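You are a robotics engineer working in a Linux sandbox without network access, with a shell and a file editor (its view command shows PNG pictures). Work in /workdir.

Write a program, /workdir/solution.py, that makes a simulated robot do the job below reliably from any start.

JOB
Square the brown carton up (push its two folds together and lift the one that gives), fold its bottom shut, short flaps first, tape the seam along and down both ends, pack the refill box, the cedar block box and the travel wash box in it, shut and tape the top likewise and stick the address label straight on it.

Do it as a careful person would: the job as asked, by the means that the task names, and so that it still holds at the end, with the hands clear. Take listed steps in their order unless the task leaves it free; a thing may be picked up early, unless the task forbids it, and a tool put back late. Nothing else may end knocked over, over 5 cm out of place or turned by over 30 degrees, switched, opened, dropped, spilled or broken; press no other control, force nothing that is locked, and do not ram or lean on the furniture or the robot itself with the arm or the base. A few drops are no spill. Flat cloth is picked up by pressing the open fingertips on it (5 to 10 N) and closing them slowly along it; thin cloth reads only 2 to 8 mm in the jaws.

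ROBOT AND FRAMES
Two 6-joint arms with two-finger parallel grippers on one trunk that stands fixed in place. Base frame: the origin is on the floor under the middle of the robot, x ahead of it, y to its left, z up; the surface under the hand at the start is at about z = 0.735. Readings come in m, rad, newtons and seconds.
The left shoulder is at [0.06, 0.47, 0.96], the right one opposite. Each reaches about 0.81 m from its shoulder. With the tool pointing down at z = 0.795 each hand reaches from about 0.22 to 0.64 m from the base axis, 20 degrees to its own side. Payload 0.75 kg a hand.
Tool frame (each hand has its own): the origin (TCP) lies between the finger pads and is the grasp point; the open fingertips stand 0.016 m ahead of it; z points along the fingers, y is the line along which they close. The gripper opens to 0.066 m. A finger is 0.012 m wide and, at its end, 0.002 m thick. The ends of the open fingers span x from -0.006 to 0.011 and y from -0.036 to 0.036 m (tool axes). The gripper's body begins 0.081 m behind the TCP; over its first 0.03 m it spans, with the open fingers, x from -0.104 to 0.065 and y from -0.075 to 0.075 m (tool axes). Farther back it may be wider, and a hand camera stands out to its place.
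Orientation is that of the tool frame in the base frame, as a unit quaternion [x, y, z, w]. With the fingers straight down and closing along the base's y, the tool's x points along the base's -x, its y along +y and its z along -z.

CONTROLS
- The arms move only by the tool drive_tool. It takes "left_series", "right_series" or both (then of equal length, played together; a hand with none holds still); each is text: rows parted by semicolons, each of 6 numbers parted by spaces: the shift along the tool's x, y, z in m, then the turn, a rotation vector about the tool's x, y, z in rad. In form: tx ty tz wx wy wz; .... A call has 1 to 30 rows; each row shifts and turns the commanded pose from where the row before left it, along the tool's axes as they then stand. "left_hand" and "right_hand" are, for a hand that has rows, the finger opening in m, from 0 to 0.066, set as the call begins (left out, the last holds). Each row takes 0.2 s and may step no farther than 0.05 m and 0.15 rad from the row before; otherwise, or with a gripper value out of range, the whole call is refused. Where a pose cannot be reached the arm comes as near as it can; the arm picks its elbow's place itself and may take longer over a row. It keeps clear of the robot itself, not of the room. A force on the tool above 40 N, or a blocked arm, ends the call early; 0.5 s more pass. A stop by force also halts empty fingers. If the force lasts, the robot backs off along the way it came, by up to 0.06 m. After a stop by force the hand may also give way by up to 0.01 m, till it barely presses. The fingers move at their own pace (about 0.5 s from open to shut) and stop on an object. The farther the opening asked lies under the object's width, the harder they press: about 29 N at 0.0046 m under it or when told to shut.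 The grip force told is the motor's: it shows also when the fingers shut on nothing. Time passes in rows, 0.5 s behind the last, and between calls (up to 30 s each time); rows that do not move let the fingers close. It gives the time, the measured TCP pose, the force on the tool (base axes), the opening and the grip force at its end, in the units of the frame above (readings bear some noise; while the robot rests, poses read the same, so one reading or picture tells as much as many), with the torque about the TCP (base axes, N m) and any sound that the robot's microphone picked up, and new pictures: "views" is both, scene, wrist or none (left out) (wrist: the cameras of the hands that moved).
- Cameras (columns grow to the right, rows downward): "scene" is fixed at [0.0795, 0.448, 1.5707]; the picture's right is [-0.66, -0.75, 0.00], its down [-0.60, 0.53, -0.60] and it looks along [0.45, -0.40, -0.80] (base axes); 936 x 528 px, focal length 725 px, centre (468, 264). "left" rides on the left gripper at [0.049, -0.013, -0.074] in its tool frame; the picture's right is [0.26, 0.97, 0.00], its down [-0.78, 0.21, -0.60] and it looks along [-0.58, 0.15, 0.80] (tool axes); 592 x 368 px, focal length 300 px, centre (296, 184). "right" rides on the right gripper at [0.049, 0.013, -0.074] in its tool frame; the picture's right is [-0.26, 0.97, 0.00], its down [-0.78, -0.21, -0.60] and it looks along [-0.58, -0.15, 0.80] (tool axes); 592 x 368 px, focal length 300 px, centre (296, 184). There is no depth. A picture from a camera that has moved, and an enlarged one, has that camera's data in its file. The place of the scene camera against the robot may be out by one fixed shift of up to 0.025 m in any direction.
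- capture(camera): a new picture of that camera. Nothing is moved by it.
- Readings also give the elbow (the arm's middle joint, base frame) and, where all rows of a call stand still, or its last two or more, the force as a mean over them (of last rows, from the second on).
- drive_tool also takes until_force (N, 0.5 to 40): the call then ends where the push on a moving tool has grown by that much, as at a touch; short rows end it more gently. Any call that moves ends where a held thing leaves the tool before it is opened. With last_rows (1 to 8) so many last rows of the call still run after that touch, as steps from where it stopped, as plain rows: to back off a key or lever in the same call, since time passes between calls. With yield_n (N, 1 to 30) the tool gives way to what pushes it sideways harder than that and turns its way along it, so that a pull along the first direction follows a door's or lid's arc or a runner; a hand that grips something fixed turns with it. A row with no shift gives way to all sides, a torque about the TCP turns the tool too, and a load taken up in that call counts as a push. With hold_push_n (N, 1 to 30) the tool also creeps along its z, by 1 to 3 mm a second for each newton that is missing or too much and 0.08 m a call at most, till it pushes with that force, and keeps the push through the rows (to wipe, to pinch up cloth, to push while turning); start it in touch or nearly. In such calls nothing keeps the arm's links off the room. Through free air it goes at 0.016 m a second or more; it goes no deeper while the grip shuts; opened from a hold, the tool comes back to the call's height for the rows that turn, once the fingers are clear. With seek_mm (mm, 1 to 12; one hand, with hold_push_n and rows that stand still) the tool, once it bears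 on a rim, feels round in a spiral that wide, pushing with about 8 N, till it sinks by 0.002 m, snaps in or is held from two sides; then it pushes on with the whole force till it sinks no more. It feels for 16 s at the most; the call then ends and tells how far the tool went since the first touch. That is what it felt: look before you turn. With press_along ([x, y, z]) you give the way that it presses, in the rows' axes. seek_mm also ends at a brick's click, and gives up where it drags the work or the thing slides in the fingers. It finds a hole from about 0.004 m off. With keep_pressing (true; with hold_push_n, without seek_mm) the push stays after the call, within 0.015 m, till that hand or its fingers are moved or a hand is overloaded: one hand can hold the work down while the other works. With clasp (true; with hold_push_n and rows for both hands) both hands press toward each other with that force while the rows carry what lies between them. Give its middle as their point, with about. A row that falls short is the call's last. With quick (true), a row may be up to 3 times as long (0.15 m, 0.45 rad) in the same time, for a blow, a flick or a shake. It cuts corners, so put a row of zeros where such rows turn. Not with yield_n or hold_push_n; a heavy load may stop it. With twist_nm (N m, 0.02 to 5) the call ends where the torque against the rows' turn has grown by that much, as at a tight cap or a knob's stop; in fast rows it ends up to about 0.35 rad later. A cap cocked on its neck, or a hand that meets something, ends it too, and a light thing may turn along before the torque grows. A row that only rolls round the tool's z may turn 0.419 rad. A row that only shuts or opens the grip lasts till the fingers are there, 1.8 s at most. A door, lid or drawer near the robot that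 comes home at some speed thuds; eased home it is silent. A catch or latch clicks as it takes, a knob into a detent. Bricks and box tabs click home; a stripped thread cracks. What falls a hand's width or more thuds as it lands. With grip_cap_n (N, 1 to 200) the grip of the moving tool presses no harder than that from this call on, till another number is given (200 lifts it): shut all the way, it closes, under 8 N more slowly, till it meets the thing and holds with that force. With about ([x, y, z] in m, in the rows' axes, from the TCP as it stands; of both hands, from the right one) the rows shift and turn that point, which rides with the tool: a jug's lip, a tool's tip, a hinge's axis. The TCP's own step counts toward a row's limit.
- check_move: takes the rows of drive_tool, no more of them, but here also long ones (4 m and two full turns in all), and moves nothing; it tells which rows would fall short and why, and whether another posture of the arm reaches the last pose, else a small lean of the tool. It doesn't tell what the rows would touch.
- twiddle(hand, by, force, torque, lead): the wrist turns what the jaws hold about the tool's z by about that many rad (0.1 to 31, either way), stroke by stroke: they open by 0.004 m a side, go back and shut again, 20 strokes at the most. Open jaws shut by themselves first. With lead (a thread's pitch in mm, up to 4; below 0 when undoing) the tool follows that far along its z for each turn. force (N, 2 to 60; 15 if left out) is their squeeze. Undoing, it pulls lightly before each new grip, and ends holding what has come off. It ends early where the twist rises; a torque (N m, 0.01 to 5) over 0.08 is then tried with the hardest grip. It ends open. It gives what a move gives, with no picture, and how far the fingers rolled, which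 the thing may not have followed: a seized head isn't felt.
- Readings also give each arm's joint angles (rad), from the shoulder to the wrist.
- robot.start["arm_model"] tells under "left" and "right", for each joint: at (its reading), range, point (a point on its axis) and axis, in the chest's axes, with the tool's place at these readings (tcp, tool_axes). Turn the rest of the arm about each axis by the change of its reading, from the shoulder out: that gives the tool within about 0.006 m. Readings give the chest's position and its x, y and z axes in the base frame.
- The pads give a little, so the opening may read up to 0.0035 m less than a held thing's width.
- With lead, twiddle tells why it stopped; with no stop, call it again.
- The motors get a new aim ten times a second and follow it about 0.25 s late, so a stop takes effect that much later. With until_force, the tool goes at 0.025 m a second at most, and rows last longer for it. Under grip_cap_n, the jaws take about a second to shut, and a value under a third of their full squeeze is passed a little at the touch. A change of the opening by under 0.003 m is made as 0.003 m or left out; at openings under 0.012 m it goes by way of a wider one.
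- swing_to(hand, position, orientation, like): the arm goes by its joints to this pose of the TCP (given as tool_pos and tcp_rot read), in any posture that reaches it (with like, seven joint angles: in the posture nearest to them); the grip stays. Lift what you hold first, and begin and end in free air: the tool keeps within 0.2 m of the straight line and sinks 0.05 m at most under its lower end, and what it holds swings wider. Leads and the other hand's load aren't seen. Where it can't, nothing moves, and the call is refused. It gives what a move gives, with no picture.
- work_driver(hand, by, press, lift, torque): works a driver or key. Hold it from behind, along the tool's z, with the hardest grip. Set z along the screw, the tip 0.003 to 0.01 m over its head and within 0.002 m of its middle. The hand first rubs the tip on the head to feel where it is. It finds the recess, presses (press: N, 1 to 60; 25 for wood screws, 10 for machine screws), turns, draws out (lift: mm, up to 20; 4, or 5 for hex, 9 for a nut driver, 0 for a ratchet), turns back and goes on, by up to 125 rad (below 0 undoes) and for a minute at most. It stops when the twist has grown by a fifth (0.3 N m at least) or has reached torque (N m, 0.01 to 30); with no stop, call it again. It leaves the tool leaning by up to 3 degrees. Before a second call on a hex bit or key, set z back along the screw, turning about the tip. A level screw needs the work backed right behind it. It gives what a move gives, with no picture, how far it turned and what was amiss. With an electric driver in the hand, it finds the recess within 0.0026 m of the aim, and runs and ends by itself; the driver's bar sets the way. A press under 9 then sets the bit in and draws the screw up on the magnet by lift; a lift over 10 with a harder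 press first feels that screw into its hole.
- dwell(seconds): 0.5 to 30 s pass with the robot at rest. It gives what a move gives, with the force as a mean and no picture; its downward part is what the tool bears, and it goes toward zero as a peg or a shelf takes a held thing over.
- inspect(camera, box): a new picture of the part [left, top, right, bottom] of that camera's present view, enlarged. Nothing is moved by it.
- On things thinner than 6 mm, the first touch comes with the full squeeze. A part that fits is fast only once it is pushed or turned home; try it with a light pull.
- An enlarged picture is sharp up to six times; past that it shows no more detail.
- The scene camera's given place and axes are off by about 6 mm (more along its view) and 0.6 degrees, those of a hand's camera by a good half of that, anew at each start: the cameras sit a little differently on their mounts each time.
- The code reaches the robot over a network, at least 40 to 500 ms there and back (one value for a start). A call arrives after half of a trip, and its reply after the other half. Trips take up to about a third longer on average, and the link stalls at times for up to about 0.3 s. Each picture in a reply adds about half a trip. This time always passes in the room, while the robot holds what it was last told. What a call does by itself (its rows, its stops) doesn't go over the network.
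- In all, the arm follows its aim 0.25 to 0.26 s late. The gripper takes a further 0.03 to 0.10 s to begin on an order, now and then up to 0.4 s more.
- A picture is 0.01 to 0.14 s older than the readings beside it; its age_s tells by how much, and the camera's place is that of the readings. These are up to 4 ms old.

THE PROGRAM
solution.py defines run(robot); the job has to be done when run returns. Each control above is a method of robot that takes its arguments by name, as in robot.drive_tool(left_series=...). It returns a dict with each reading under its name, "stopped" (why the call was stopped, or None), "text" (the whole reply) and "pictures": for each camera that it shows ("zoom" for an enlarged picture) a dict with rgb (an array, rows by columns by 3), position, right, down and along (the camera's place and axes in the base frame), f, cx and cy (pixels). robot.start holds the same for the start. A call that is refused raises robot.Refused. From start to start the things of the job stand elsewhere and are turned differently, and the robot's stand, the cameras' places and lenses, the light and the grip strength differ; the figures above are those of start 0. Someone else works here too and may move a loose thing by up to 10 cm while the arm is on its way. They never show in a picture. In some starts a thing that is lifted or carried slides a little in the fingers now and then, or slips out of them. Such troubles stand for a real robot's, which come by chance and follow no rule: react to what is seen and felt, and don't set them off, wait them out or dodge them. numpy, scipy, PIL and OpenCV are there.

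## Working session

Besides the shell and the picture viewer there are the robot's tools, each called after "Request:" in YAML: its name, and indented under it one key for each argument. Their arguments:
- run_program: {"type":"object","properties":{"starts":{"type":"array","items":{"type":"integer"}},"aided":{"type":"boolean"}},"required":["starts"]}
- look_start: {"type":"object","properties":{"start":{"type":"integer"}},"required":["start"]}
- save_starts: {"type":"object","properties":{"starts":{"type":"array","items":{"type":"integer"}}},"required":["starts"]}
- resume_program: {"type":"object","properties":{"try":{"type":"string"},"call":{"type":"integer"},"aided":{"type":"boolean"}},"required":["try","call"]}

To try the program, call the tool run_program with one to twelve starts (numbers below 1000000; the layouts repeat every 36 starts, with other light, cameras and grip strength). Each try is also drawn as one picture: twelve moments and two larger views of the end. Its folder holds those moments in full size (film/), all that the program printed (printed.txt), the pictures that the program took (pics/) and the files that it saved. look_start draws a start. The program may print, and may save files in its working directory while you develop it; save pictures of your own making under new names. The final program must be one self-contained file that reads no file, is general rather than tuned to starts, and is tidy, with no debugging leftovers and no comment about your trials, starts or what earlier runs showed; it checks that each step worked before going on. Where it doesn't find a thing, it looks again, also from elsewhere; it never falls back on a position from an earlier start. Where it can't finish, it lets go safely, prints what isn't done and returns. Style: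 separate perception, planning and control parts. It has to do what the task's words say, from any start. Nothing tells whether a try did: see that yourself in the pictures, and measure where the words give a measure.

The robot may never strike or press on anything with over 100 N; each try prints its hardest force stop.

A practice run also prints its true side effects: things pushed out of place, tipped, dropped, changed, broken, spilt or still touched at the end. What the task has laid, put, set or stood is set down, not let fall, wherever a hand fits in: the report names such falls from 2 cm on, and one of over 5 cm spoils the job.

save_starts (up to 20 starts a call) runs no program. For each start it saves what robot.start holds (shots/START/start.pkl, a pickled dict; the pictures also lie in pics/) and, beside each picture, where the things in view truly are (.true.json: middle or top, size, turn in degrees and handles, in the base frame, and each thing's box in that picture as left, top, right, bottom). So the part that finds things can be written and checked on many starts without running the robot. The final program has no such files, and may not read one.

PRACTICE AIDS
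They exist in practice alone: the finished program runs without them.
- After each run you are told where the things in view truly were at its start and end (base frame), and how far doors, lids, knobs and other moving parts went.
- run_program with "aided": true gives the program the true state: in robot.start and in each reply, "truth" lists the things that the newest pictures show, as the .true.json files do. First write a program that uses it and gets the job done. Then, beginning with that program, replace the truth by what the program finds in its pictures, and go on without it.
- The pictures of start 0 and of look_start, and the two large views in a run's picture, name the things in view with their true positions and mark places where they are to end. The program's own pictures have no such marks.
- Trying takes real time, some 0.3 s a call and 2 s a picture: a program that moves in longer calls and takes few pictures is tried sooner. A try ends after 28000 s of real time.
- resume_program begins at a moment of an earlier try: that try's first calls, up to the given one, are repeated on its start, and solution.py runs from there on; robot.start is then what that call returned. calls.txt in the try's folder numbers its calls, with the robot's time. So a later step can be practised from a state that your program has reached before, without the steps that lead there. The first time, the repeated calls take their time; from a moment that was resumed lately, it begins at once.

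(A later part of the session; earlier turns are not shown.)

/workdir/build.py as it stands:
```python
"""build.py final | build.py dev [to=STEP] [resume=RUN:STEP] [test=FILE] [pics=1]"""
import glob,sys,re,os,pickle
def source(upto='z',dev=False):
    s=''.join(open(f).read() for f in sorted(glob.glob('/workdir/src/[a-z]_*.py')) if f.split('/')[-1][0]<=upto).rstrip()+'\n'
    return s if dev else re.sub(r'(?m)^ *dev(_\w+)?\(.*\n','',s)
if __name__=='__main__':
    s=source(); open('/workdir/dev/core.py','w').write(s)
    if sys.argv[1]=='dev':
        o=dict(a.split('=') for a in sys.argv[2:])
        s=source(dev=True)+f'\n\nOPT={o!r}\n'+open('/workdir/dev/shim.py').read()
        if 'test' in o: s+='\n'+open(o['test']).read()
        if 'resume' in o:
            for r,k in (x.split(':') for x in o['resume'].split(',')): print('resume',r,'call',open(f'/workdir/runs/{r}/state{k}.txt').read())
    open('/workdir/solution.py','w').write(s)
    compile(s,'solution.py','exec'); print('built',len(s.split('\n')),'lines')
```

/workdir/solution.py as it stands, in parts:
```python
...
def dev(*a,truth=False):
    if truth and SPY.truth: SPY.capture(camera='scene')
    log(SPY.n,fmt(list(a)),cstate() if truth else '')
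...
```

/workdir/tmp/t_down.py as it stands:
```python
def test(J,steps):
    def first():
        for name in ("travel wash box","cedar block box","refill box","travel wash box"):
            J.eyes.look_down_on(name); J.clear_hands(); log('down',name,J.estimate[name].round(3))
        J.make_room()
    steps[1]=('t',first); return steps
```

Request:
resume_program:
  try: "105_start458"
  call: 58
  aided: true

```text
start 458: the program ran to its end; ended at 189 s after 41 calls; force stops 0; side effects: none; picture: runs/106_start458/film.png
truly, at the start (base frame, m): brown carton middle [0.435, 0.12, 0.737], turned -90.0 degrees; refill box middle [0.344, 0.383, 0.755], turned -164.0 degrees; brown carton inside top [0.375, 0.12, 0.813], turned -90.0 degrees; cedar block box middle [0.652, 0.31, 0.75], turned 152.0 degrees; travel wash box middle [0.649, 0.154, 0.752], turned -96.0 degrees; address label middle [0.565, -0.275, 0.81], turned -90.0 degrees; brown carton back bottom flap middle [0.331, -0.03, 0.746], turned to 0.0 degrees (shut 90.0, open 0.0); brown carton back wall middle [0.435, -0.03, 0.746], turned to 178.0 degrees (shut 90.0, open 0.0); brown carton left wall middle [0.435, 0.155, 0.743], turned to 2.0 degrees (shut 90.0, open 0.0); brown carton left bottom flap middle [0.335, 0.155, 0.743], turned to 0.0 degrees (shut 90.0, open 0.0); brown carton left top flap middle [0.535, 0.155, 0.743], turned to 0.0 degrees (shut 90.0, open 0.0); brown carton front bottom flap middle [0.331, 0.12, 0.737], turned to 0.0 degrees (shut 90.0, open 0.0); brown carton back top flap middle [0.539, -0.03, 0.746], turned to 0.0 degrees (shut 90.0, open 0.0); brown carton front top flap middle [0.539, 0.12, 0.737], turned to 0.0 degrees (shut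 90.0, open 0.0); red tape gun middle [0.383, -0.316, 0.764], turned -70.0 degrees; label feeder middle [0.591, -0.275, 0.772], turned -90.0 degrees
truly, at the end (base frame, m): brown carton middle [0.435, 0.12, 0.737], turned -90.0 degrees; refill box middle [0.344, 0.383, 0.755], turned -164.0 degrees; brown carton inside top [0.375, 0.12, 0.813], turned -90.0 degrees; cedar block box middle [0.652, 0.31, 0.75], turned 152.0 degrees; travel wash box middle [0.525, 0.313, 0.752], turned -88.0 degrees; address label middle [0.565, -0.275, 0.81], turned -90.0 degrees; brown carton left top flap middle [0.535, 0.155, 0.743], turned to 0.0 degrees (shut 90.0, open 0.0); brown carton left wall middle [0.435, 0.155, 0.743], turned to 2.0 degrees (shut 90.0, open 0.0); brown carton front top flap middle [0.539, 0.12, 0.737], turned to 0.0 degrees (shut 90.0, open 0.0); brown carton left bottom flap middle [0.335, 0.155, 0.743], turned to 0.0 degrees (shut 90.0, open 0.0); brown carton front bottom flap middle [0.331, 0.12, 0.737], turned to 0.0 degrees (shut 90.0, open 0.0); brown carton back top flap middle [0.539, -0.03, 0.746], turned to 0.0 degrees (shut 90.0, open 0.0); brown carton back wall middle [0.435, -0.03, 0.746], turned to 178.0 degrees (shut 90.0, open 0.0); brown carton back bottom flap middle [0.331, -0.03, 0.746], turned to 0.0 degrees (shut 90.0, open 0.0); carton leaflet middle [0.814, 0.045, 0.868], turned -90.0 degrees; red tape gun middle [0.37, -0.315, 0.764], turned -64.0 degrees
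truly, parts that move: brown carton back bottom flap turns from 90 (shut) to 0 (open) degrees: 0 at the start, 0 to 0 on the way, 0 at the end; brown carton back wall turns from 90 (shut) to 0 (open) degrees: 178 at the start, 178 to 178 on the way, 178 at the end; brown carton left wall turns from 90 (shut) to 0 (open) degrees: 2 at the start, 2 to 2 on the way, 2 at the end; brown carton left bottom flap turns from 90 (shut) to 0 (open) degrees: 0 at the start, 0 to 0 on the way, 0 at the end; brown carton left top flap turns from 90 (shut) to 0 (open) degrees: 0 at the start, 0 to 0 on the way, 0 at the end; brown carton front bottom flap turns from 90 (shut) to 0 (open) degrees: 0 at the start, 0 to 0 on the way, 0 at the end; brown carton back top flap turns from 90 (shut) to 0 (open) degrees: 0 at the start, 0 to 0 on the way, 0 at the end; brown carton front top flap turns from 90 (shut) to 0 (open) degrees: 0 at the start, 0 to 0 on the way, 0 at the end
ALL DONE
```

```bash
cd /workdir && cut -c1-200 runs/106_start458/log.txt | head -50
```

```text
58 restore 0 True [380.3 -312.4 -1.1] [378.6 -311.5 -1.12] 
62   see l tra 1.00(1 6 1)
down travel wash box [ 0.65   0.16  -1.661]
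68   see l ced 0.84(-1 6 1)
down cedar block box [ 0.651  0.316 -0.466]
74   see l ref 0.98(-3 5 1)
down refill box [0.341 0.388 0.291]
80   see l tra 0.91(1 7 2)
down travel wash box [ 0.65   0.161 -1.648]
85   see l tra 0.78(1 8 2)
92 box travel wash box 15 -20 0 0.0 46.8 12.1 [2.6 0.4 5.3] 
99   see l tra 0.84(-2 8 0)
=== 1 t done: call 99 t 188 cpu 2
```

```bash
cd /workdir && python3 build.py final && python3 tmp/unused.py; awk 'length>120{print FILENAME": "FNR": "length}' solution.py; grep -c "dev(\|dev_\|truth" solution.py; cp solution.py bak/final_107.py; rm -rf bak/src_l; cp -r src bak/src_l
```

```text
built 2994 lines
unused ['run', '__getitem__', '_']
undefined []
 local shape {'state'}
 local sunk {'state'}
 local at_rest {'state'}
0
```

Request:
run_program:
  starts: [432,434,436,450,451,453,461,462,463,465,466,494]

```text
start 432: the program ran to its end; ended at 1343 s after 810 calls; force stops 0; side effects: none; picture: runs/107_start432/film.png
truly, at the start (base frame, m): brown carton middle [0.451, 0.082, 0.737], turned -119.0 degrees; refill box middle [0.324, 0.322, 0.755], turned -74.0 degrees; brown carton inside top [0.398, 0.11, 0.814], turned -119.0 degrees; cedar block box middle [0.499, 0.309, 0.75], turned 7.0 degrees; travel wash box middle [0.688, 0.302, 0.752], turned 102.0 degrees; address label middle [0.596, -0.307, 0.81], turned -113.0 degrees; brown carton back wall middle [0.379, -0.05, 0.746], turned to 178.0 degrees (shut 90.0, open 0.0); brown carton back bottom flap middle [0.288, 0.0, 0.746], turned to 0.0 degrees (shut 90.0, open 0.0); brown carton right bottom flap middle [0.274, -0.032, 0.739], turned to -0.0 degrees (shut 90.0, open 0.0); brown carton back top flap middle [0.47, -0.099, 0.746],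 turned to 0.0 degrees (shut 90.0, open 0.0); brown carton left bottom flap middle [0.38, 0.161, 0.744], turned to 0.0 degrees (shut 90.0, open 0.0); brown carton front bottom flap middle [0.36, 0.132, 0.737], turned to 0.0 degrees (shut 90.0, open 0.0); brown carton left wall middle [0.468, 0.113, 0.744], turned to 2.0 degrees (shut 90.0, open 0.0); brown carton front top flap middle [0.542, 0.032, 0.737], turned to 0.0 degrees (shut 90.0, open 0.0); brown carton left top flap middle [0.555, 0.065, 0.744], turned to 0.0 degrees (shut 90.0, open 0.0); red tape gun middle [0.407, -0.3, 0.764], turned -75.0 degrees
truly, at the end (base frame, m): brown carton middle [0.315, -0.068, 0.802], turned 146.0 degrees; address label middle [0.337, -0.032, 0.87], turned 56.0 degrees; red tape gun middle [0.393, -0.301, 0.764], turned -70.0 degrees
truly, parts that move: brown carton back wall turns from 90 (shut) to 0 (open) degrees: 178 at the start, 45 to 178 on the way, 92.6 at the end; brown carton back bottom flap turns from 90 (shut) to 0 (open) degrees: 0 at the start, -9.7 to 90.4 on the way, 90 at the end; brown carton right bottom flap turns from 90 (shut) to 0 (open) degrees: -0 at the start, -0 to 159 on the way, 89.7 at the end; brown carton back top flap turns from 90 (shut) to 0 (open) degrees: 0 at the start, -0.4 to 90.3 on the way, 90.2 at the end; brown carton left bottom flap turns from 90 (shut) to 0 (open) degrees: 0 at the start, 0 to 158.7 on the way, 89.7 at the end; brown carton front bottom flap turns from 90 (shut) to 0 (open) degrees: 0 at the start, -2.6 to 90.4 on the way, 90 at the end; brown carton left wall turns from 90 (shut) to 0 (open) degrees: 2 at the start, 2 to 135 on the way, 87.4 at the end; brown carton front top flap turns from 90 (shut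) to 0 (open) degrees: 0 at the start, -5.5 to 90.4 on the way, 90.3 at the end
The carton is packed, taped and labelled.

start 434: the program ran to its end; ended at 1608 s after 878 calls; force stops 0; side effects: none; picture: runs/107_start434/film.png
truly, at the start (base frame, m): brown carton middle [0.354, 0.11, 0.737], turned -89.0 degrees; refill box middle [0.558, 0.393, 0.755], turned -79.0 degrees; brown carton inside top [0.294, 0.109, 0.813], turned -89.0 degrees; cedar block box middle [0.608, 0.094, 0.75], turned 36.0 degrees; travel wash box middle [0.43, 0.308, 0.752], turned -75.0 degrees; address label middle [0.626, -0.293, 0.81], turned -125.0 degrees; brown carton left wall middle [0.353, 0.145, 0.743], turned to 2.0 degrees (shut 90.0, open 0.0); brown carton back bottom flap middle [0.253, -0.042, 0.746], turned to 0.0 degrees (shut 90.0, open 0.0); brown carton left bottom flap middle [0.253, 0.143, 0.743], turned to 0.0 degrees (shut 90.0, open 0.0); brown carton back wall middle [0.357, -0.04, 0.746], turned to 178.0 degrees (shut 90.0, open 0.0); brown carton left top flap middle [0.453, 0.147, 0.743], turned to 0.0 degrees (shut 90.0, open 0.0); brown carton front bottom flap middle [0.25, 0.108, 0.737], turned to 0.0 degrees (shut 90.0, open 0.0); brown carton front top flap middle [0.458, 0.112, 0.737], turned to 0.0 degrees (shut 90.0, open 0.0); brown carton back top flap middle [0.461, -0.038, 0.746], turned to 0.0 degrees (shut 90.0, open 0.0); red tape gun middle [0.4, -0.307, 0.764], turned -75.0 degrees
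truly, at the end (base frame, m): brown carton middle [0.31, -0.072, 0.802], turned 146.0 degrees; address label middle [0.337, -0.033, 0.87], turned 55.0 degrees; red tape gun middle [0.388, -0.314, 0.764], turned -75.0 degrees
truly, parts that move: brown carton left wall turns from 90 (shut) to 0 (open) degrees: 2 at the start, 2 to 135 on the way, 87.6 at the end; brown carton back bottom flap turns from 90 (shut) to 0 (open) degrees: 0 at the start, -9.3 to 90.4 on the way, 90 at the end; brown carton left bottom flap turns from 90 (shut) to 0 (open) degrees: 0 at the start, 0 to 157.2 on the way, 89.7 at the end; brown carton back wall turns from 90 (shut) to 0 (open) degrees: 178 at the start, 45 to 178 on the way, 92.4 at the end; brown carton left top flap turns from 90 (shut) to 0 (open) degrees: 0 at the start, 0 to 157.9 on the way, 90.4 at the end; brown carton front bottom flap turns from 90 (shut) to 0 (open) degrees: 0 at the start, -2.8 to 90.4 on the way, 90 at the end; brown carton front top flap turns from 90 (shut) to 0 (open) degrees: 0 at the start, -4.4 to 90.3 on the way, 90.3 at the end; brown carton back top flap turns from 90 (shut) to 0 (open) degrees: 0 at the start, -1.3 to 90.4 on the way, 90.3 at the end
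Setback: the gun slipped out of the hand.
The carton is packed, taped and labelled.

start 436: the program ran to its end; ended at 1247 s after 804 calls; force stops 0; side effects: none; picture: runs/107_start436/film.png
truly, at the start (base frame, m): brown carton middle [0.343, -0.009, 0.737], turned -67.0 degrees; refill box middle [0.385, 0.213, 0.755], turned -78.0 degrees; brown carton inside top [0.288, -0.033, 0.813], turned -67.0 degrees; cedar block box middle [0.576, 0.217, 0.75], turned -126.0 degrees; travel wash box middle [0.606, -0.084, 0.752], turned 91.0 degrees; address label middle [0.592, -0.392, 0.81], turned -115.0 degrees; brown carton left wall middle [0.329, 0.023, 0.743], turned to 2.0 degrees (shut 90.0, open 0.0); brown carton left top flap middle [0.421, 0.062, 0.743], turned to 0.0 degrees (shut 90.0, open 0.0); brown carton back bottom flap middle [0.306, -0.188, 0.746], turned to 0.0 degrees (shut 90.0, open 0.0); brown carton front bottom flap middle [0.247, -0.05, 0.737], turned to 0.0 degrees (shut 90.0, open 0.0); brown carton front top flap middle [0.438, 0.031, 0.737], turned to 0.0 degrees (shut 90.0, open 0.0); brown carton left bottom flap middle [0.237, -0.017, 0.743], turned to 0.0 degrees (shut 90.0, open 0.0); brown carton back wall middle [0.402, -0.147, 0.746], turned to 178.0 degrees (shut 90.0, open 0.0); brown carton back top flap middle [0.497, -0.106, 0.746], turned to 0.0 degrees (shut 90.0, open 0.0)
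truly, at the end (base frame, m): brown carton middle [0.319, -0.077, 0.802], turned 148.0 degrees; address label middle [0.347, -0.038, 0.87], turned 57.0 degrees; red tape gun middle [0.347, -0.44, 0.764], turned -70.0 degrees
truly, parts that move: brown carton left wall turns from 90 (shut) to 0 (open) degrees: 2 at the start, 2 to 135 on the way, 87.4 at the end; brown carton left top flap turns from 90 (shut) to 0 (open) degrees: 0 at the start, 0 to 160.4 on the way, 91.6 at the end; brown carton back bottom flap turns from 90 (shut) to 0 (open) degrees: 0 at the start, -8.6 to 90.3 on the way, 90 at the end; brown carton front bottom flap turns from 90 (shut) to 0 (open) degrees: 0 at the start, -3.7 to 90.4 on the way, 90.1 at the end; brown carton front top flap turns from 90 (shut) to 0 (open) degrees: 0 at the start, -6.7 to 90.4 on the way, 90.3 at the end; brown carton left bottom flap turns from 90 (shut) to 0 (open) degrees: 0 at the start, 0 to 160.7 on the way, 89.8 at the end; brown carton back wall turns from 90 (shut) to 0 (open) degrees: 178 at the start, 45 to 178 on the way, 92.6 at the end; brown carton back top flap turns from 90 (shut) to 0 (open) degrees: 0 at the start, -0.8 to 90.3 on the way, 90.1 at the end
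The carton is packed, taped and labelled.

start 450: the program ran to its end; ended at 1191 s after 751 calls; force stops 0; side effects: none; picture: runs/107_start450/film.png
truly, at the start (base frame, m): brown carton middle [0.43, 0.067, 0.737], turned -91.0 degrees; refill box middle [0.335, 0.24, 0.755], turned 161.0 degrees; brown carton inside top [0.37, 0.068, 0.813], turned -91.0 degrees; cedar block box middle [0.472, 0.239, 0.75], turned 98.0 degrees; travel wash box middle [0.537, 0.355, 0.752], turned 81.0 degrees; address label middle [0.58, -0.292, 0.81], turned -67.0 degrees; brown carton back bottom flap middle [0.324, -0.082, 0.746], turned to 0.0 degrees (shut 90.0, open 0.0); brown carton right bottom flap middle [0.328, -0.117, 0.739], turned to -0.0 degrees (shut 90.0, open 0.0); brown carton front bottom flap middle [0.326, 0.068, 0.737], turned to 0.0 degrees (shut 90.0, open 0.0); brown carton left wall middle [0.43, 0.102, 0.743], turned to 2.0 degrees (shut 90.0, open 0.0); brown carton back wall middle [0.428, -0.083, 0.746], turned to 178.0 degrees (shut 90.0, open 0.0); brown carton left bottom flap middle [0.33, 0.103, 0.743], turned to 0.0 degrees (shut 90.0, open 0.0); brown carton right wall middle [0.428, -0.118, 0.739], turned to 2.0 degrees (shut 90.0, open 0.0); brown carton left top flap middle [0.53, 0.101, 0.743], turned to 0.0 degrees (shut 90.0, open 0.0); brown carton front top flap middle [0.533, 0.066, 0.737], turned to 0.0 degrees (shut 90.0, open 0.0); brown carton back top flap middle [0.532, -0.084, 0.746], turned to 0.0 degrees (shut 90.0, open 0.0)
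truly, at the end (base frame, m): brown carton middle [0.317, -0.069, 0.802], turned 147.0 degrees; address label middle [0.344, -0.03, 0.87], turned 57.0 degrees; red tape gun middle [0.4, -0.391, 0.764], turned -76.0 degrees
truly, parts that move: brown carton back bottom flap turns from 90 (shut) to 0 (open) degrees: 0 at the start, -9.4 to 90.4 on the way, 90 at the end; brown carton right bottom flap turns from 90 (shut) to 0 (open) degrees: -0 at the start, -0 to 159.2 on the way, 89.7 at the end; brown carton front bottom flap turns from 90 (shut) to 0 (open) degrees: 0 at the start, -4.1 to 90.4 on the way, 90 at the end; brown carton left wall turns from 90 (shut) to 0 (open) degrees: 2 at the start, 2 to 135 on the way, 87.4 at the end; brown carton back wall turns from 90 (shut) to 0 (open) degrees: 178 at the start, 45 to 178 on the way, 92.6 at the end; brown carton left bottom flap turns from 90 (shut) to 0 (open) degrees: 0 at the start, 0 to 159.4 on the way, 89.7 at the end; brown carton right wall turns from 90 (shut) to 0 (open) degrees: 2 at the start, 2 to 135 on the way, 87.4 at the end; brown carton left top flap turns from 90 (shut) to 0 (open) degrees: 0 at the start, 0 to 156.9 on the way, 91.2 at the end
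The carton is packed, taped and labelled.

start 451: the program ran to its end; ended at 1250 s after 781 calls; force stops 0; side effects: none; picture: runs/107_start451/film.png
truly, at the start (base frame, m): refill box middle [0.346, 0.313, 0.755], turned -72.0 degrees; brown carton inside top [0.315, -0.02, 0.814], turned -66.0 degrees; cedar block box middle [0.453, 0.318, 0.75], turned -54.0 degrees; travel wash box middle [0.586, 0.024, 0.752], turned -86.0 degrees; address label middle [0.596, -0.401, 0.81], turned -74.0 degrees; brown carton back bottom flap middle [0.334, -0.175, 0.746], turned to 0.0 degrees (shut 90.0, open 0.0); brown carton back wall middle [0.429, -0.133, 0.746], turned to 178.0 degrees (shut 90.0, open 0.0); brown carton front bottom flap middle [0.274, -0.038, 0.737], turned to 0.0 degrees (shut 90.0, open 0.0); brown carton left bottom flap middle [0.264, -0.004, 0.744], turned to 0.0 degrees (shut 90.0, open 0.0); brown carton left wall middle [0.355, 0.036, 0.744], turned to 2.0 degrees (shut 90.0, open 0.0); brown carton back top flap middle [0.524, -0.092, 0.746], turned to 0.0 degrees (shut 90.0, open 0.0); brown carton left top flap middle [0.447, 0.076, 0.744], turned to 0.0 degrees (shut 90.0, open 0.0); brown carton front top flap middle [0.464, 0.046, 0.737], turned to 0.0 degrees (shut 90.0, open 0.0); red tape gun middle [0.429, -0.415, 0.764], turned -79.0 degrees
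truly, at the end (base frame, m): brown carton middle [0.315, -0.07, 0.802], turned 147.0 degrees; address label middle [0.341, -0.032, 0.87], turned 57.0 degrees; red tape gun middle [0.426, -0.413, 0.764], turned -79.0 degrees
truly, parts that move: brown carton back bottom flap turns from 90 (shut) to 0 (open) degrees: 0 at the start, -9 to 90.4 on the way, 90 at the end; brown carton back wall turns from 90 (shut) to 0 (open) degrees: 178 at the start, 45 to 178 on the way, 92.4 at the end; brown carton front bottom flap turns from 90 (shut) to 0 (open) degrees: 0 at the start, -2.9 to 90.4 on the way, 90 at the end; brown carton left bottom flap turns from 90 (shut) to 0 (open) degrees: 0 at the start, 0 to 162.5 on the way, 89.7 at the end; brown carton left wall turns from 90 (shut) to 0 (open) degrees: 2 at the start, 2 to 135 on the way, 87.6 at the end; brown carton back top flap turns from 90 (shut) to 0 (open) degrees: 0 at the start, -0.8 to 90.4 on the way, 89.9 at the end; brown carton left top flap turns from 90 (shut) to 0 (open) degrees: 0 at the start, 0 to 157.3 on the way, 92.3 at the end; brown carton front top flap turns from 90 (shut) to 0 (open) degrees: 0 at the start, -6.6 to 90.4 on the way, 90.4 at the end
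The carton is packed, taped and labelled.

start 453: the program ran to its end; ended at 1398 s after 766 calls; force stops 0; side effects: none; picture: runs/107_start453/film.png
truly, at the start (base frame, m): brown carton middle [0.424, -0.007, 0.737], turned -104.0 degrees; refill box middle [0.33, 0.354, 0.755], turned 114.0 degrees; brown carton inside top [0.366, 0.007, 0.813], turned -104.0 degrees; cedar block box middle [0.405, 0.22, 0.75], turned -76.0 degrees; travel wash box middle [0.513, 0.255, 0.752], turned -119.0 degrees; address label middle [0.607, -0.374, 0.81], turned -115.0 degrees; brown carton back bottom flap middle [0.286, -0.127, 0.746], turned to 0.0 degrees (shut 90.0, open 0.0); brown carton back wall middle [0.387, -0.153, 0.746], turned to 178.0 degrees (shut 90.0, open 0.0); brown carton front bottom flap middle [0.323, 0.018, 0.737], turned to 0.0 degrees (shut 90.0, open 0.0); brown carton left bottom flap middle [0.335, 0.051, 0.743], turned to 0.0 degrees (shut 90.0, open 0.0); brown carton left wall middle [0.432, 0.027, 0.743], turned to 2.0 degrees (shut 90.0, open 0.0); brown carton back top flap middle [0.488, -0.178, 0.746], turned to 0.0 degrees (shut 90.0, open 0.0); brown carton front top flap middle [0.524, -0.032, 0.737], turned to 0.0 degrees (shut 90.0, open 0.0); brown carton left top flap middle [0.529, 0.003, 0.743], turned to 0.0 degrees (shut 90.0, open 0.0)
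truly, at the end (base frame, m): brown carton middle [0.315, -0.071, 0.802], turned 148.0 degrees; address label middle [0.34, -0.031, 0.87], turned 58.0 degrees; red tape gun middle [0.391, -0.455, 0.764], turned -74.0 degrees
truly, parts that move: brown carton back bottom flap turns from 90 (shut) to 0 (open) degrees: 0 at the start, -9.8 to 90.4 on the way, 90 at the end; brown carton back wall turns from 90 (shut) to 0 (open) degrees: 178 at the start, 45 to 178 on the way, 92.6 at the end; brown carton front bottom flap turns from 90 (shut) to 0 (open) degrees: 0 at the start, -2.5 to 90.4 on the way, 90 at the end; brown carton left bottom flap turns from 90 (shut) to 0 (open) degrees: 0 at the start, 0 to 161.2 on the way, 89.7 at the end; brown carton left wall turns from 90 (shut) to 0 (open) degrees: 2 at the start, 2 to 135 on the way, 87.4 at the end; brown carton back top flap turns from 90 (shut) to 0 (open) degrees: 0 at the start, -2.2 to 90.4 on the way, 90.3 at the end; brown carton front top flap turns from 90 (shut) to 0 (open) degrees: 0 at the start, -5.9 to 90.4 on the way, 90.3 at the end; brown carton left top flap turns from 90 (shut) to 0 (open) degrees: 0 at the start, 0 to 159.3 on the way, 91.8 at the end
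The carton is packed, taped and labelled.

start 461: the program ran to its end; ended at 1324 s after 774 calls; force stops 0; side effects: none; picture: runs/107_start461/film.png
truly, at the start (base frame, m): brown carton middle [0.496, 0.019, 0.737], turned -112.0 degrees; refill box middle [0.421, 0.365, 0.755], turned -174.0 degrees; brown carton inside top [0.441, 0.041, 0.813], turned -112.0 degrees; cedar block box middle [0.361, 0.222, 0.75], turned 99.0 degrees; travel wash box middle [0.596, 0.287, 0.752], turned 93.0 degrees; address label middle [0.573, -0.32, 0.81], turned -93.0 degrees; brown carton back bottom flap middle [0.344, -0.082, 0.746], turned to 0.0 degrees (shut 90.0, open 0.0); brown carton back wall middle [0.44, -0.12, 0.746], turned to 178.0 degrees (shut 90.0, open 0.0); brown carton front bottom flap middle [0.399, 0.058, 0.737], turned to 0.0 degrees (shut 90.0, open 0.0); brown carton back top flap middle [0.537, -0.159, 0.746], turned to 0.0 degrees (shut 90.0, open 0.0); brown carton left bottom flap middle [0.416, 0.089, 0.743], turned to 0.0 degrees (shut 90.0, open 0.0); brown carton left wall middle [0.509, 0.052, 0.743], turned to 2.0 degrees (shut 90.0, open 0.0); brown carton front top flap middle [0.592, -0.019, 0.737], turned to 0.0 degrees (shut 90.0, open 0.0); brown carton left top flap middle [0.602, 0.015, 0.743], turned to 0.0 degrees (shut 90.0, open 0.0); label feeder middle [0.599, -0.321, 0.772], turned -93.0 degrees; red tape gun middle [0.375, -0.427, 0.764], turned -70.0 degrees
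truly, at the end (base frame, m): brown carton middle [0.313, -0.063, 0.802], turned 148.0 degrees; address label middle [0.34, -0.019, 0.87], turned 57.0 degrees; red tape gun middle [0.381, -0.436, 0.764], turned -70.0 degrees
truly, parts that move: brown carton back bottom flap turns from 90 (shut) to 0 (open) degrees: 0 at the start, -8.6 to 90.4 on the way, 90 at the end; brown carton back wall turns from 90 (shut) to 0 (open) degrees: 178 at the start, 45 to 178 on the way, 92.6 at the end; brown carton front bottom flap turns from 90 (shut) to 0 (open) degrees: 0 at the start, -2.7 to 90.4 on the way, 90 at the end; brown carton back top flap turns from 90 (shut) to 0 (open) degrees: 0 at the start, -1 to 90.4 on the way, 90.3 at the end; brown carton left bottom flap turns from 90 (shut) to 0 (open) degrees: 0 at the start, 0 to 159.4 on the way, 89.7 at the end; brown carton left wall turns from 90 (shut) to 0 (open) degrees: 2 at the start, 2 to 135 on the way, 87.4 at the end; brown carton front top flap turns from 90 (shut) to 0 (open) degrees: 0 at the start, -5.2 to 90.4 on the way, 90.3 at the end; brown carton left top flap turns from 90 (shut) to 0 (open) degrees: 0 at the start, 0 to 159.9 on the way, 90.7 at the end
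The carton is packed, taped and labelled.

start 462: the program ran to its end; ended at 1264 s after 799 calls; force stops 0; side effects: none; picture: runs/107_start462/film.png
truly, at the start (base frame, m): brown carton middle [0.448, -0.07, 0.737], turned -94.0 degrees; refill box middle [0.333, 0.125, 0.755], turned 147.0 degrees; brown carton inside top [0.388, -0.066, 0.813], turned -94.0 degrees; cedar block box middle [0.357, 0.241, 0.75], turned 106.0 degrees; travel wash box middle [0.544, 0.11, 0.752], turned 121.0 degrees; address label middle [0.573, -0.459, 0.81], turned -94.0 degrees; brown carton back bottom flap middle [0.334, -0.213, 0.746], turned to 0.0 degrees (shut 90.0, open 0.0); brown carton left bottom flap middle [0.351, -0.028, 0.743], turned to 0.0 degrees (shut 90.0, open 0.0); brown carton front bottom flap middle [0.344, -0.063, 0.737], turned to 0.0 degrees (shut 90.0, open 0.0); brown carton right bottom flap middle [0.335, -0.248, 0.739], turned to -0.0 degrees (shut 90.0, open 0.0); brown carton left wall middle [0.45, -0.035, 0.743], turned to 2.0 degrees (shut 90.0, open 0.0); brown carton back wall middle [0.437, -0.22, 0.746], turned to 178.0 degrees (shut 90.0, open 0.0); brown carton right wall middle [0.435, -0.255, 0.739], turned to 2.0 degrees (shut 90.0, open 0.0); brown carton left top flap middle [0.55, -0.042, 0.743], turned to 0.0 degrees (shut 90.0, open 0.0); brown carton back top flap middle [0.541, -0.227, 0.746], turned to 0.0 degrees (shut 90.0, open 0.0); brown carton front top flap middle [0.551, -0.077, 0.737], turned to 0.0 degrees (shut 90.0, open 0.0)
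truly, at the end (base frame, m): brown carton middle [0.31, -0.074, 0.802], turned 148.0 degrees; address label middle [0.332, -0.037, 0.87], turned 57.0 degrees; red tape gun middle [0.396, -0.468, 0.764], turned -68.0 degrees
truly, parts that move: brown carton back bottom flap turns from 90 (shut) to 0 (open) degrees: 0 at the start, -8.9 to 90.4 on the way, 90 at the end; brown carton left bottom flap turns from 90 (shut) to 0 (open) degrees: 0 at the start, 0 to 163 on the way, 89.7 at the end; brown carton front bottom flap turns from 90 (shut) to 0 (open) degrees: 0 at the start, -2.3 to 90.4 on the way, 90 at the end; brown carton right bottom flap turns from 90 (shut) to 0 (open) degrees: -0 at the start, -0 to 163 on the way, 89.7 at the end; brown carton left wall turns from 90 (shut) to 0 (open) degrees: 2 at the start, 2 to 135 on the way, 87.4 at the end; brown carton back wall turns from 90 (shut) to 0 (open) degrees: 178 at the start, 45 to 178 on the way, 92.6 at the end; brown carton right wall turns from 90 (shut) to 0 (open) degrees: 2 at the start, 2 to 135 on the way, 87.4 at the end; brown carton left top flap turns from 90 (shut) to 0 (open) degrees: 0 at the start, 0 to 159.5 on the way, 91.4 at the end
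The carton is packed, taped and labelled.

start 463: the program ran to its end; ended at 1454 s after 881 calls; force stops 0; side effects: none; picture: runs/107_start463/film.png
truly, at the start (base frame, m): brown carton middle [0.422, 0.079, 0.737], turned -79.0 degrees; refill box middle [0.333, 0.319, 0.755], turned 174.0 degrees; brown carton inside top [0.363, 0.067, 0.813], turned -79.0 degrees; cedar block box middle [0.612, 0.153, 0.75], turned 161.0 degrees; travel wash box middle [0.571, 0.334, 0.752], turned -96.0 degrees; address label middle [0.643, -0.298, 0.81], turned -61.0 degrees; brown carton back bottom flap middle [0.348, -0.088, 0.746], turned to 0.0 degrees (shut 90.0, open 0.0); brown carton back wall middle [0.45, -0.069, 0.746], turned to 178.0 degrees (shut 90.0, open 0.0); brown carton front bottom flap middle [0.32, 0.059, 0.737], turned to 0.0 degrees (shut 90.0, open 0.0); brown carton left bottom flap middle [0.317, 0.094, 0.743], turned to 0.0 degrees (shut 90.0, open 0.0); brown carton left wall middle [0.415, 0.113, 0.743], turned to 2.0 degrees (shut 90.0, open 0.0); brown carton back top flap middle [0.552, -0.049, 0.746], turned to 0.0 degrees (shut 90.0, open 0.0); brown carton left top flap middle [0.513, 0.132, 0.743], turned to 0.0 degrees (shut 90.0, open 0.0); brown carton front top flap middle [0.524, 0.098, 0.737], turned to 0.0 degrees (shut 90.0, open 0.0); red tape gun middle [0.45, -0.357, 0.764], turned -68.0 degrees; label feeder middle [0.665, -0.285, 0.772], turned -61.0 degrees
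truly, at the end (base frame, m): brown carton middle [0.303, -0.07, 0.802], turned 144.0 degrees; address label middle [0.327, -0.035, 0.87], turned 54.0 degrees; red tape gun middle [0.447, -0.36, 0.764], turned -68.0 degrees
truly, parts that move: brown carton back bottom flap turns from 90 (shut) to 0 (open) degrees: 0 at the start, -9.5 to 90.5 on the way, 90 at the end; brown carton back wall turns from 90 (shut) to 0 (open) degrees: 178 at the start, 45 to 178 on the way, 92.6 at the end; brown carton front bottom flap turns from 90 (shut) to 0 (open) degrees: 0 at the start, -5.1 to 90.4 on the way, 90 at the end; brown carton left bottom flap turns from 90 (shut) to 0 (open) degrees: 0 at the start, 0 to 160.8 on the way, 89.7 at the end; brown carton left wall turns from 90 (shut) to 0 (open) degrees: 2 at the start, 2 to 135 on the way, 87.4 at the end; brown carton back top flap turns from 90 (shut) to 0 (open) degrees: 0 at the start, -1.2 to 90.4 on the way, 90.3 at the end; brown carton left top flap turns from 90 (shut) to 0 (open) degrees: 0 at the start, 0 to 157.1 on the way, 91.1 at the end; brown carton front top flap turns from 90 (shut) to 0 (open) degrees: 0 at the start, -6.1 to 90.4 on the way, 90.3 at the end
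The carton is packed, taped and labelled.

start 465: the program ran to its end; ended at 1309 s after 847 calls; force stops 0; side effects: none; picture: runs/107_start465/film.png
truly, at the start (base frame, m): brown carton middle [0.39, 0.014, 0.737], turned -76.0 degrees; refill box middle [0.342, 0.215, 0.755], turned -178.0 degrees; brown carton inside top [0.332, 0.0, 0.814], turned -76.0 degrees; cedar block box middle [0.48, 0.305, 0.75], turned 27.0 degrees; travel wash box middle [0.584, 0.281, 0.752], turned -88.0 degrees; address label middle [0.578, -0.317, 0.81], turned -60.0 degrees; brown carton back bottom flap middle [0.325, -0.156, 0.746], turned to 0.1 degrees (shut 90.0, open 0.0); brown carton back wall middle [0.426, -0.131, 0.746], turned to 178.0 degrees (shut 90.0, open 0.0); brown carton front bottom flap middle [0.289, -0.011, 0.737], turned to 0.0 degrees (shut 90.0, open 0.0); brown carton left bottom flap middle [0.284, 0.024, 0.744], turned to 0.0 degrees (shut 90.0, open 0.0); brown carton left wall middle [0.381, 0.049, 0.744], turned to 2.0 degrees (shut 90.0, open 0.0); brown carton back top flap middle [0.527, -0.106, 0.746], turned to 0.0 degrees (shut 90.0, open 0.0); brown carton left top flap middle [0.478, 0.073, 0.744], turned to 0.0 degrees (shut 90.0, open 0.0); brown carton front top flap middle [0.491, 0.039, 0.737], turned to 0.0 degrees (shut 90.0, open 0.0); label feeder middle [0.6, -0.304, 0.772], turned -60.0 degrees; red tape gun middle [0.389, -0.405, 0.764], turned -73.0 degrees
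truly, at the end (base frame, m): brown carton middle [0.312, -0.065, 0.802], turned 148.0 degrees; address label middle [0.336, -0.026, 0.87], turned 58.0 degrees; red tape gun middle [0.389, -0.408, 0.764], turned -73.0 degrees
truly, parts that move: brown carton back bottom flap turns from 90 (shut) to 0 (open) degrees: 0.1 at the start, -9.7 to 90.4 on the way, 90 at the end; brown carton back wall turns from 90 (shut) to 0 (open) degrees: 178 at the start, 45 to 178 on the way, 92.6 at the end; brown carton front bottom flap turns from 90 (shut) to 0 (open) degrees: 0 at the start, -3.3 to 90.4 on the way, 90 at the end; brown carton left bottom flap turns from 90 (shut) to 0 (open) degrees: 0 at the start, 0 to 158.5 on the way, 89.7 at the end; brown carton left wall turns from 90 (shut) to 0 (open) degrees: 2 at the start, 2 to 135 on the way, 87.4 at the end; brown carton back top flap turns from 90 (shut) to 0 (open) degrees: 0 at the start, -1.7 to 90.4 on the way, 90.3 at the end; brown carton left top flap turns from 90 (shut) to 0 (open) degrees: 0 at the start, 0 to 159.1 on the way, 93.1 at the end; brown carton front top flap turns from 90 (shut) to 0 (open) degrees: 0 at the start, -4.6 to 90.4 on the way, 90.4 at the end
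The carton is packed, taped and labelled.

start 466: the program ran to its end; ended at 1239 s after 712 calls; force stops 0; side effects: none; picture: runs/107_start466/film.png
truly, at the start (base frame, m): brown carton middle [0.435, 0.07, 0.737], turned -90.0 degrees; refill box middle [0.346, 0.349, 0.755], turned -59.0 degrees; brown carton inside top [0.375, 0.07, 0.813], turned -90.0 degrees; cedar block box middle [0.476, 0.377, 0.75], turned 119.0 degrees; travel wash box middle [0.627, 0.299, 0.752], turned 154.0 degrees; address label middle [0.565, -0.325, 0.81], turned -90.0 degrees; brown carton back bottom flap middle [0.331, -0.08, 0.746], turned to 0.0 degrees (shut 90.0, open 0.0); brown carton left wall middle [0.435, 0.105, 0.743], turned to 2.0 degrees (shut 90.0, open 0.0); brown carton left bottom flap middle [0.335, 0.105, 0.743], turned to 0.0 degrees (shut 90.0, open 0.0); brown carton right bottom flap middle [0.335, -0.115, 0.739], turned to -0.0 degrees (shut 90.0, open 0.0); brown carton left top flap middle [0.535, 0.105, 0.743], turned to 0.0 degrees (shut 90.0, open 0.0); brown carton front bottom flap middle [0.331, 0.07, 0.737], turned to 0.0 degrees (shut 90.0, open 0.0); brown carton back wall middle [0.435, -0.08, 0.746], turned to 178.0 degrees (shut 90.0, open 0.0); brown carton right wall middle [0.435, -0.115, 0.739], turned to 2.0 degrees (shut 90.0, open 0.0); brown carton front top flap middle [0.539, 0.07, 0.737], turned to 0.0 degrees (shut 90.0, open 0.0); brown carton back top flap middle [0.539, -0.08, 0.746], turned to 0.0 degrees (shut 90.0, open 0.0)
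truly, at the end (base frame, m): brown carton middle [0.3, -0.073, 0.802], turned 138.0 degrees; address label middle [0.565, -0.325, 0.81], turned -90.0 degrees; red tape gun middle [0.383, -0.366, 0.764], turned -69.0 degrees
truly, parts that move: brown carton back bottom flap turns from 90 (shut) to 0 (open) degrees: 0 at the start, -9.7 to 90.4 on the way, 90.1 at the end; brown carton left wall turns from 90 (shut) to 0 (open) degrees: 2 at the start, 2 to 135 on the way, 87.4 at the end; brown carton left bottom flap turns from 90 (shut) to 0 (open) degrees: 0 at the start, 0 to 160.6 on the way, 89.8 at the end; brown carton right bottom flap turns from 90 (shut) to 0 (open) degrees: -0 at the start, -0 to 161.3 on the way, 89.8 at the end; brown carton left top flap turns from 90 (shut) to 0 (open) degrees: 0 at the start, 0 to 157.7 on the way, 88.7 at the end; brown carton front bottom flap turns from 90 (shut) to 0 (open) degrees: 0 at the start, -3.8 to 90.4 on the way, 90.1 at the end; brown carton back wall turns from 90 (shut) to 0 (open) degrees: 178 at the start, 45 to 178 on the way, 92.6 at the end; brown carton right wall turns from 90 (shut) to 0 (open) degrees: 2 at the start, 2 to 135 on the way, 87.4 at the end
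Setback: the right hand was stopped on its way.
Setback: the right hand was stopped on its way.
Setback: the right hand was stopped on its way.
Setback: the right hand was stopped on its way.
Setback: the right hand was stopped on its way.
Stopped because the right hand was stopped on its way. Not done: tape the top; stick the label on; take the hands clear.

start 494: the program ran to its end; ended at 1259 s after 810 calls; force stops 0; side effects: none; picture: runs/107_start494/film.png
truly, at the start (base frame, m): refill box middle [0.344, 0.383, 0.755], turned -164.0 degrees; brown carton inside top [0.375, 0.12, 0.813], turned -90.0 degrees; cedar block box middle [0.652, 0.31, 0.75], turned 152.0 degrees; travel wash box middle [0.649, 0.154, 0.752], turned -96.0 degrees; address label middle [0.565, -0.275, 0.81], turned -90.0 degrees; brown carton back bottom flap middle [0.331, -0.03, 0.746], turned to 0.0 degrees (shut 90.0, open 0.0); brown carton right bottom flap middle [0.335, -0.065, 0.739], turned to -0.0 degrees (shut 90.0, open 0.0); brown carton back wall middle [0.435, -0.03, 0.746], turned to 178.0 degrees (shut 90.0, open 0.0); brown carton front bottom flap middle [0.331, 0.12, 0.737], turned to 0.0 degrees (shut 90.0, open 0.0); brown carton right wall middle [0.435, -0.065, 0.739], turned to 2.0 degrees (shut 90.0, open 0.0); brown carton left bottom flap middle [0.335, 0.155, 0.743], turned to 0.0 degrees (shut 90.0, open 0.0); brown carton left wall middle [0.435, 0.155, 0.743], turned to 2.0 degrees (shut 90.0, open 0.0); brown carton back top flap middle [0.539, -0.03, 0.746], turned to 0.0 degrees (shut 90.0, open 0.0); brown carton left top flap middle [0.535, 0.155, 0.743], turned to 0.0 degrees (shut 90.0, open 0.0); brown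 carton right top flap middle [0.535, -0.065, 0.739], turned to -0.0 degrees (shut 90.0, open 0.0); brown carton front top flap middle [0.539, 0.12, 0.737], turned to 0.0 degrees (shut 90.0, open 0.0)
truly, at the end (base frame, m): brown carton middle [0.306, -0.069, 0.802], turned 147.0 degrees; address label middle [0.33, -0.031, 0.87], turned 56.0 degrees; red tape gun middle [0.38, -0.322, 0.764], turned -70.0 degrees
truly, parts that move: brown carton back bottom flap turns from 90 (shut) to 0 (open) degrees: 0 at the start, -9.8 to 90.4 on the way, 90 at the end; brown carton right bottom flap turns from 90 (shut) to 0 (open) degrees: -0 at the start, -0 to 162.4 on the way, 89.7 at the end; brown carton back wall turns from 90 (shut) to 0 (open) degrees: 178 at the start, 45 to 178 on the way, 92.6 at the end; brown carton front bottom flap turns from 90 (shut) to 0 (open) degrees: 0 at the start, -4.3 to 90.4 on the way, 90 at the end; brown carton right wall turns from 90 (shut) to 0 (open) degrees: 2 at the start, 2 to 135 on the way, 87.4 at the end; brown carton left bottom flap turns from 90 (shut) to 0 (open) degrees: 0 at the start, 0 to 161 on the way, 89.7 at the end; brown carton left wall turns from 90 (shut) to 0 (open) degrees: 2 at the start, 2 to 135 on the way, 87.4 at the end; brown carton back top flap turns from 90 (shut) to 0 (open) degrees: 0 at the start, -0.9 to 90.4 on the way, 90.3 at the end
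Setback: the travel wash box slipped out of the hand.
The carton is packed, taped and labelled.
```

```bash
cd /workdir && ls runs | tail -15 && cat tmp/ends.py && cat tmp/seams.py && cat tmp/inside.py && cmp solution.py bak/final_107.py && echo same
```

```text
104_start467
105_start458
106_start458
107_start432
107_start434
107_start436
107_start450
107_start451
107_start453
107_start461
107_start462
107_start463
107_start465
107_start466
107_start494
import sys,glob,os,re
sys.path.insert(0,'/workdir/tmp'); from sheet import sheet
runs=sorted(glob.glob(f'/workdir/runs/{sys.argv[1]}_start*'))
num=lambda f:int(os.path.basename(f).split('_')[0])
fs=[sorted(glob.glob(r+'/pics/*_left.png'),key=num)[-1] for r in runs]
sheet(fs,'/workdir/tmp/s1.png',3,500,[r.split('start')[-1] for r in runs])
import sys,glob,os,re,json,numpy as np
from PIL import Image,ImageDraw
runs=sorted(glob.glob(f'/workdir/runs/{sys.argv[1]}_start*'))
num=lambda f:int(os.path.basename(f).split('_')[0])
al=np.array([np.cos(np.radians(-34)),np.sin(np.radians(-34)),0]); ac=np.array([-al[1],al[0],0])
rows=[]
for r in runs:
    hits=[]
    for f in sorted(glob.glob(r+'/pics/*_left.json')+glob.glob(r+'/pics/*_right.json'),key=num):
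        j=json.load(open(f)); j=j.get('camera',j) if isinstance(j.get('camera'),dict) else j
        end=1 if 'right' in f else -1
        p=np.array(j['position'])
        for st,c in (('B',np.array([.345,-.035,.935])),('T',np.array([.355,0,.87]))):
            m=c+end*0.065*al-np.array([0,0,.02]); s=p-m; d=np.linalg.norm(s); want=(end*al+np.array([0,0,1]))/2**.5
            if s@want/d>0.955 and 0.2<d<0.36 and -np.array(j['along'])@s/d>0.85: hits.append((num(f),end,st,s@want/d,f[:-4]+'png',m,j))
    pairs=[(a,b) for a in hits for b in hits if a[1]==1 and b[1]==-1 and a[2]==b[2] and 0<b[0]-a[0]<14]
    if not pairs: print(r,'none'); continue
    last=max(num(f) for f in glob.glob(r+'/pics/*.png'))
    groups={}
    for a,b in pairs: groups.setdefault((a[0],b[0]),[]).append((a,b))
    keys=sorted(groups); print(r[-3:],last,keys)
    top=keys[-1]; gaps=[k2[0]-k1[0] for k1,k2 in zip(keys,keys[1:])]; bot=keys[int(np.argmax(gaps))] if gaps else top
    row=[]
    for k,st in ((bot,'B'),(top,'T')):
        g=next((g for g in groups[k] if g[0][2]==st),groups[k][0])
        for h in g:
            j=h[6]; v=h[5]-np.array(j['position']); z=v@j['along']; u=j['cx']+j['f']*(v@j['right'])/z; w=j['cy']+j['f']*(v@j['down'])/z
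            im=Image.open(h[4]).convert('RGB').crop((int(u-125),int(w-115),int(u+125),int(w+135))).resize((200,200),Image.LANCZOS)
            ImageDraw.Draw(im).text((3,3),f'{r[-3:]} {st} {h[0]}',fill=(255,255,0)); row.append(im)
    rows.append(row)
S=Image.new('RGB',(1600,200*((len(rows)+1)//2)))
for i,row in enumerate(rows):
    for k,im in enumerate(row): S.paste(im,((i%2)*800+k*200,(i//2)*200))
S.save('/workdir/tmp/s1.png')
import sys,glob,os,re,json,numpy as np
from PIL import Image,ImageDraw
runs=sorted(glob.glob(f'/workdir/runs/{sys.argv[1]}_start*'))
num=lambda f:int(os.path.basename(f).split('_')[0])
ims=[]
for r in runs:
    hits=[]
    for f in sorted(glob.glob(r+'/pics/*_left.json'),key=num):
        j=json.load(open(f)); j=j.get('camera',j) if isinstance(j.get('camera'),dict) else j
        m=np.array([.355,0,.80]); s=np.array(j['position'])-m; d=np.linalg.norm(s)
        if s[2]/d<0.93 or not 0.22<d<0.42: continue
        v=-s; z=v@j['along']; u=j['cx']+j['f']*(v@j['right'])/z; w=j['cy']+j['f']*(v@j['down'])/z
        im=Image.open(f[:-4]+'png').convert('RGB'); a=np.array(im.crop((int(u-70),int(w-70),int(u+70),int(w+70)))).astype(float)+8
        R,G,B=a[...,0],a[...,1],a[...,2]
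        c=[((G>1.15*R)&(G>1.1*B)).sum(),((B>1.2*R)&(B>1.05*G)).sum(),((R>1.75*G)&(abs(G-B)<0.25*G)).sum()]
        hits.append((min(c)>25,min(c),num(f),im.crop((int(u-130),int(w-130),int(u+130),int(w+130)))))
    h=max(hits,key=lambda h:h[:2]); ImageDraw.Draw(h[3]).text((3,3),f'{r[-3:]} {h[2]}',fill=(255,255,0)); ims.append(h[3])
S=Image.new('RGB',(260*6,260*((len(ims)+5)//6)))
for i,im in enumerate(ims): S.paste(im,((i%6)*260,(i//6)*260))
S.save('/workdir/tmp/s1.png')
same
```

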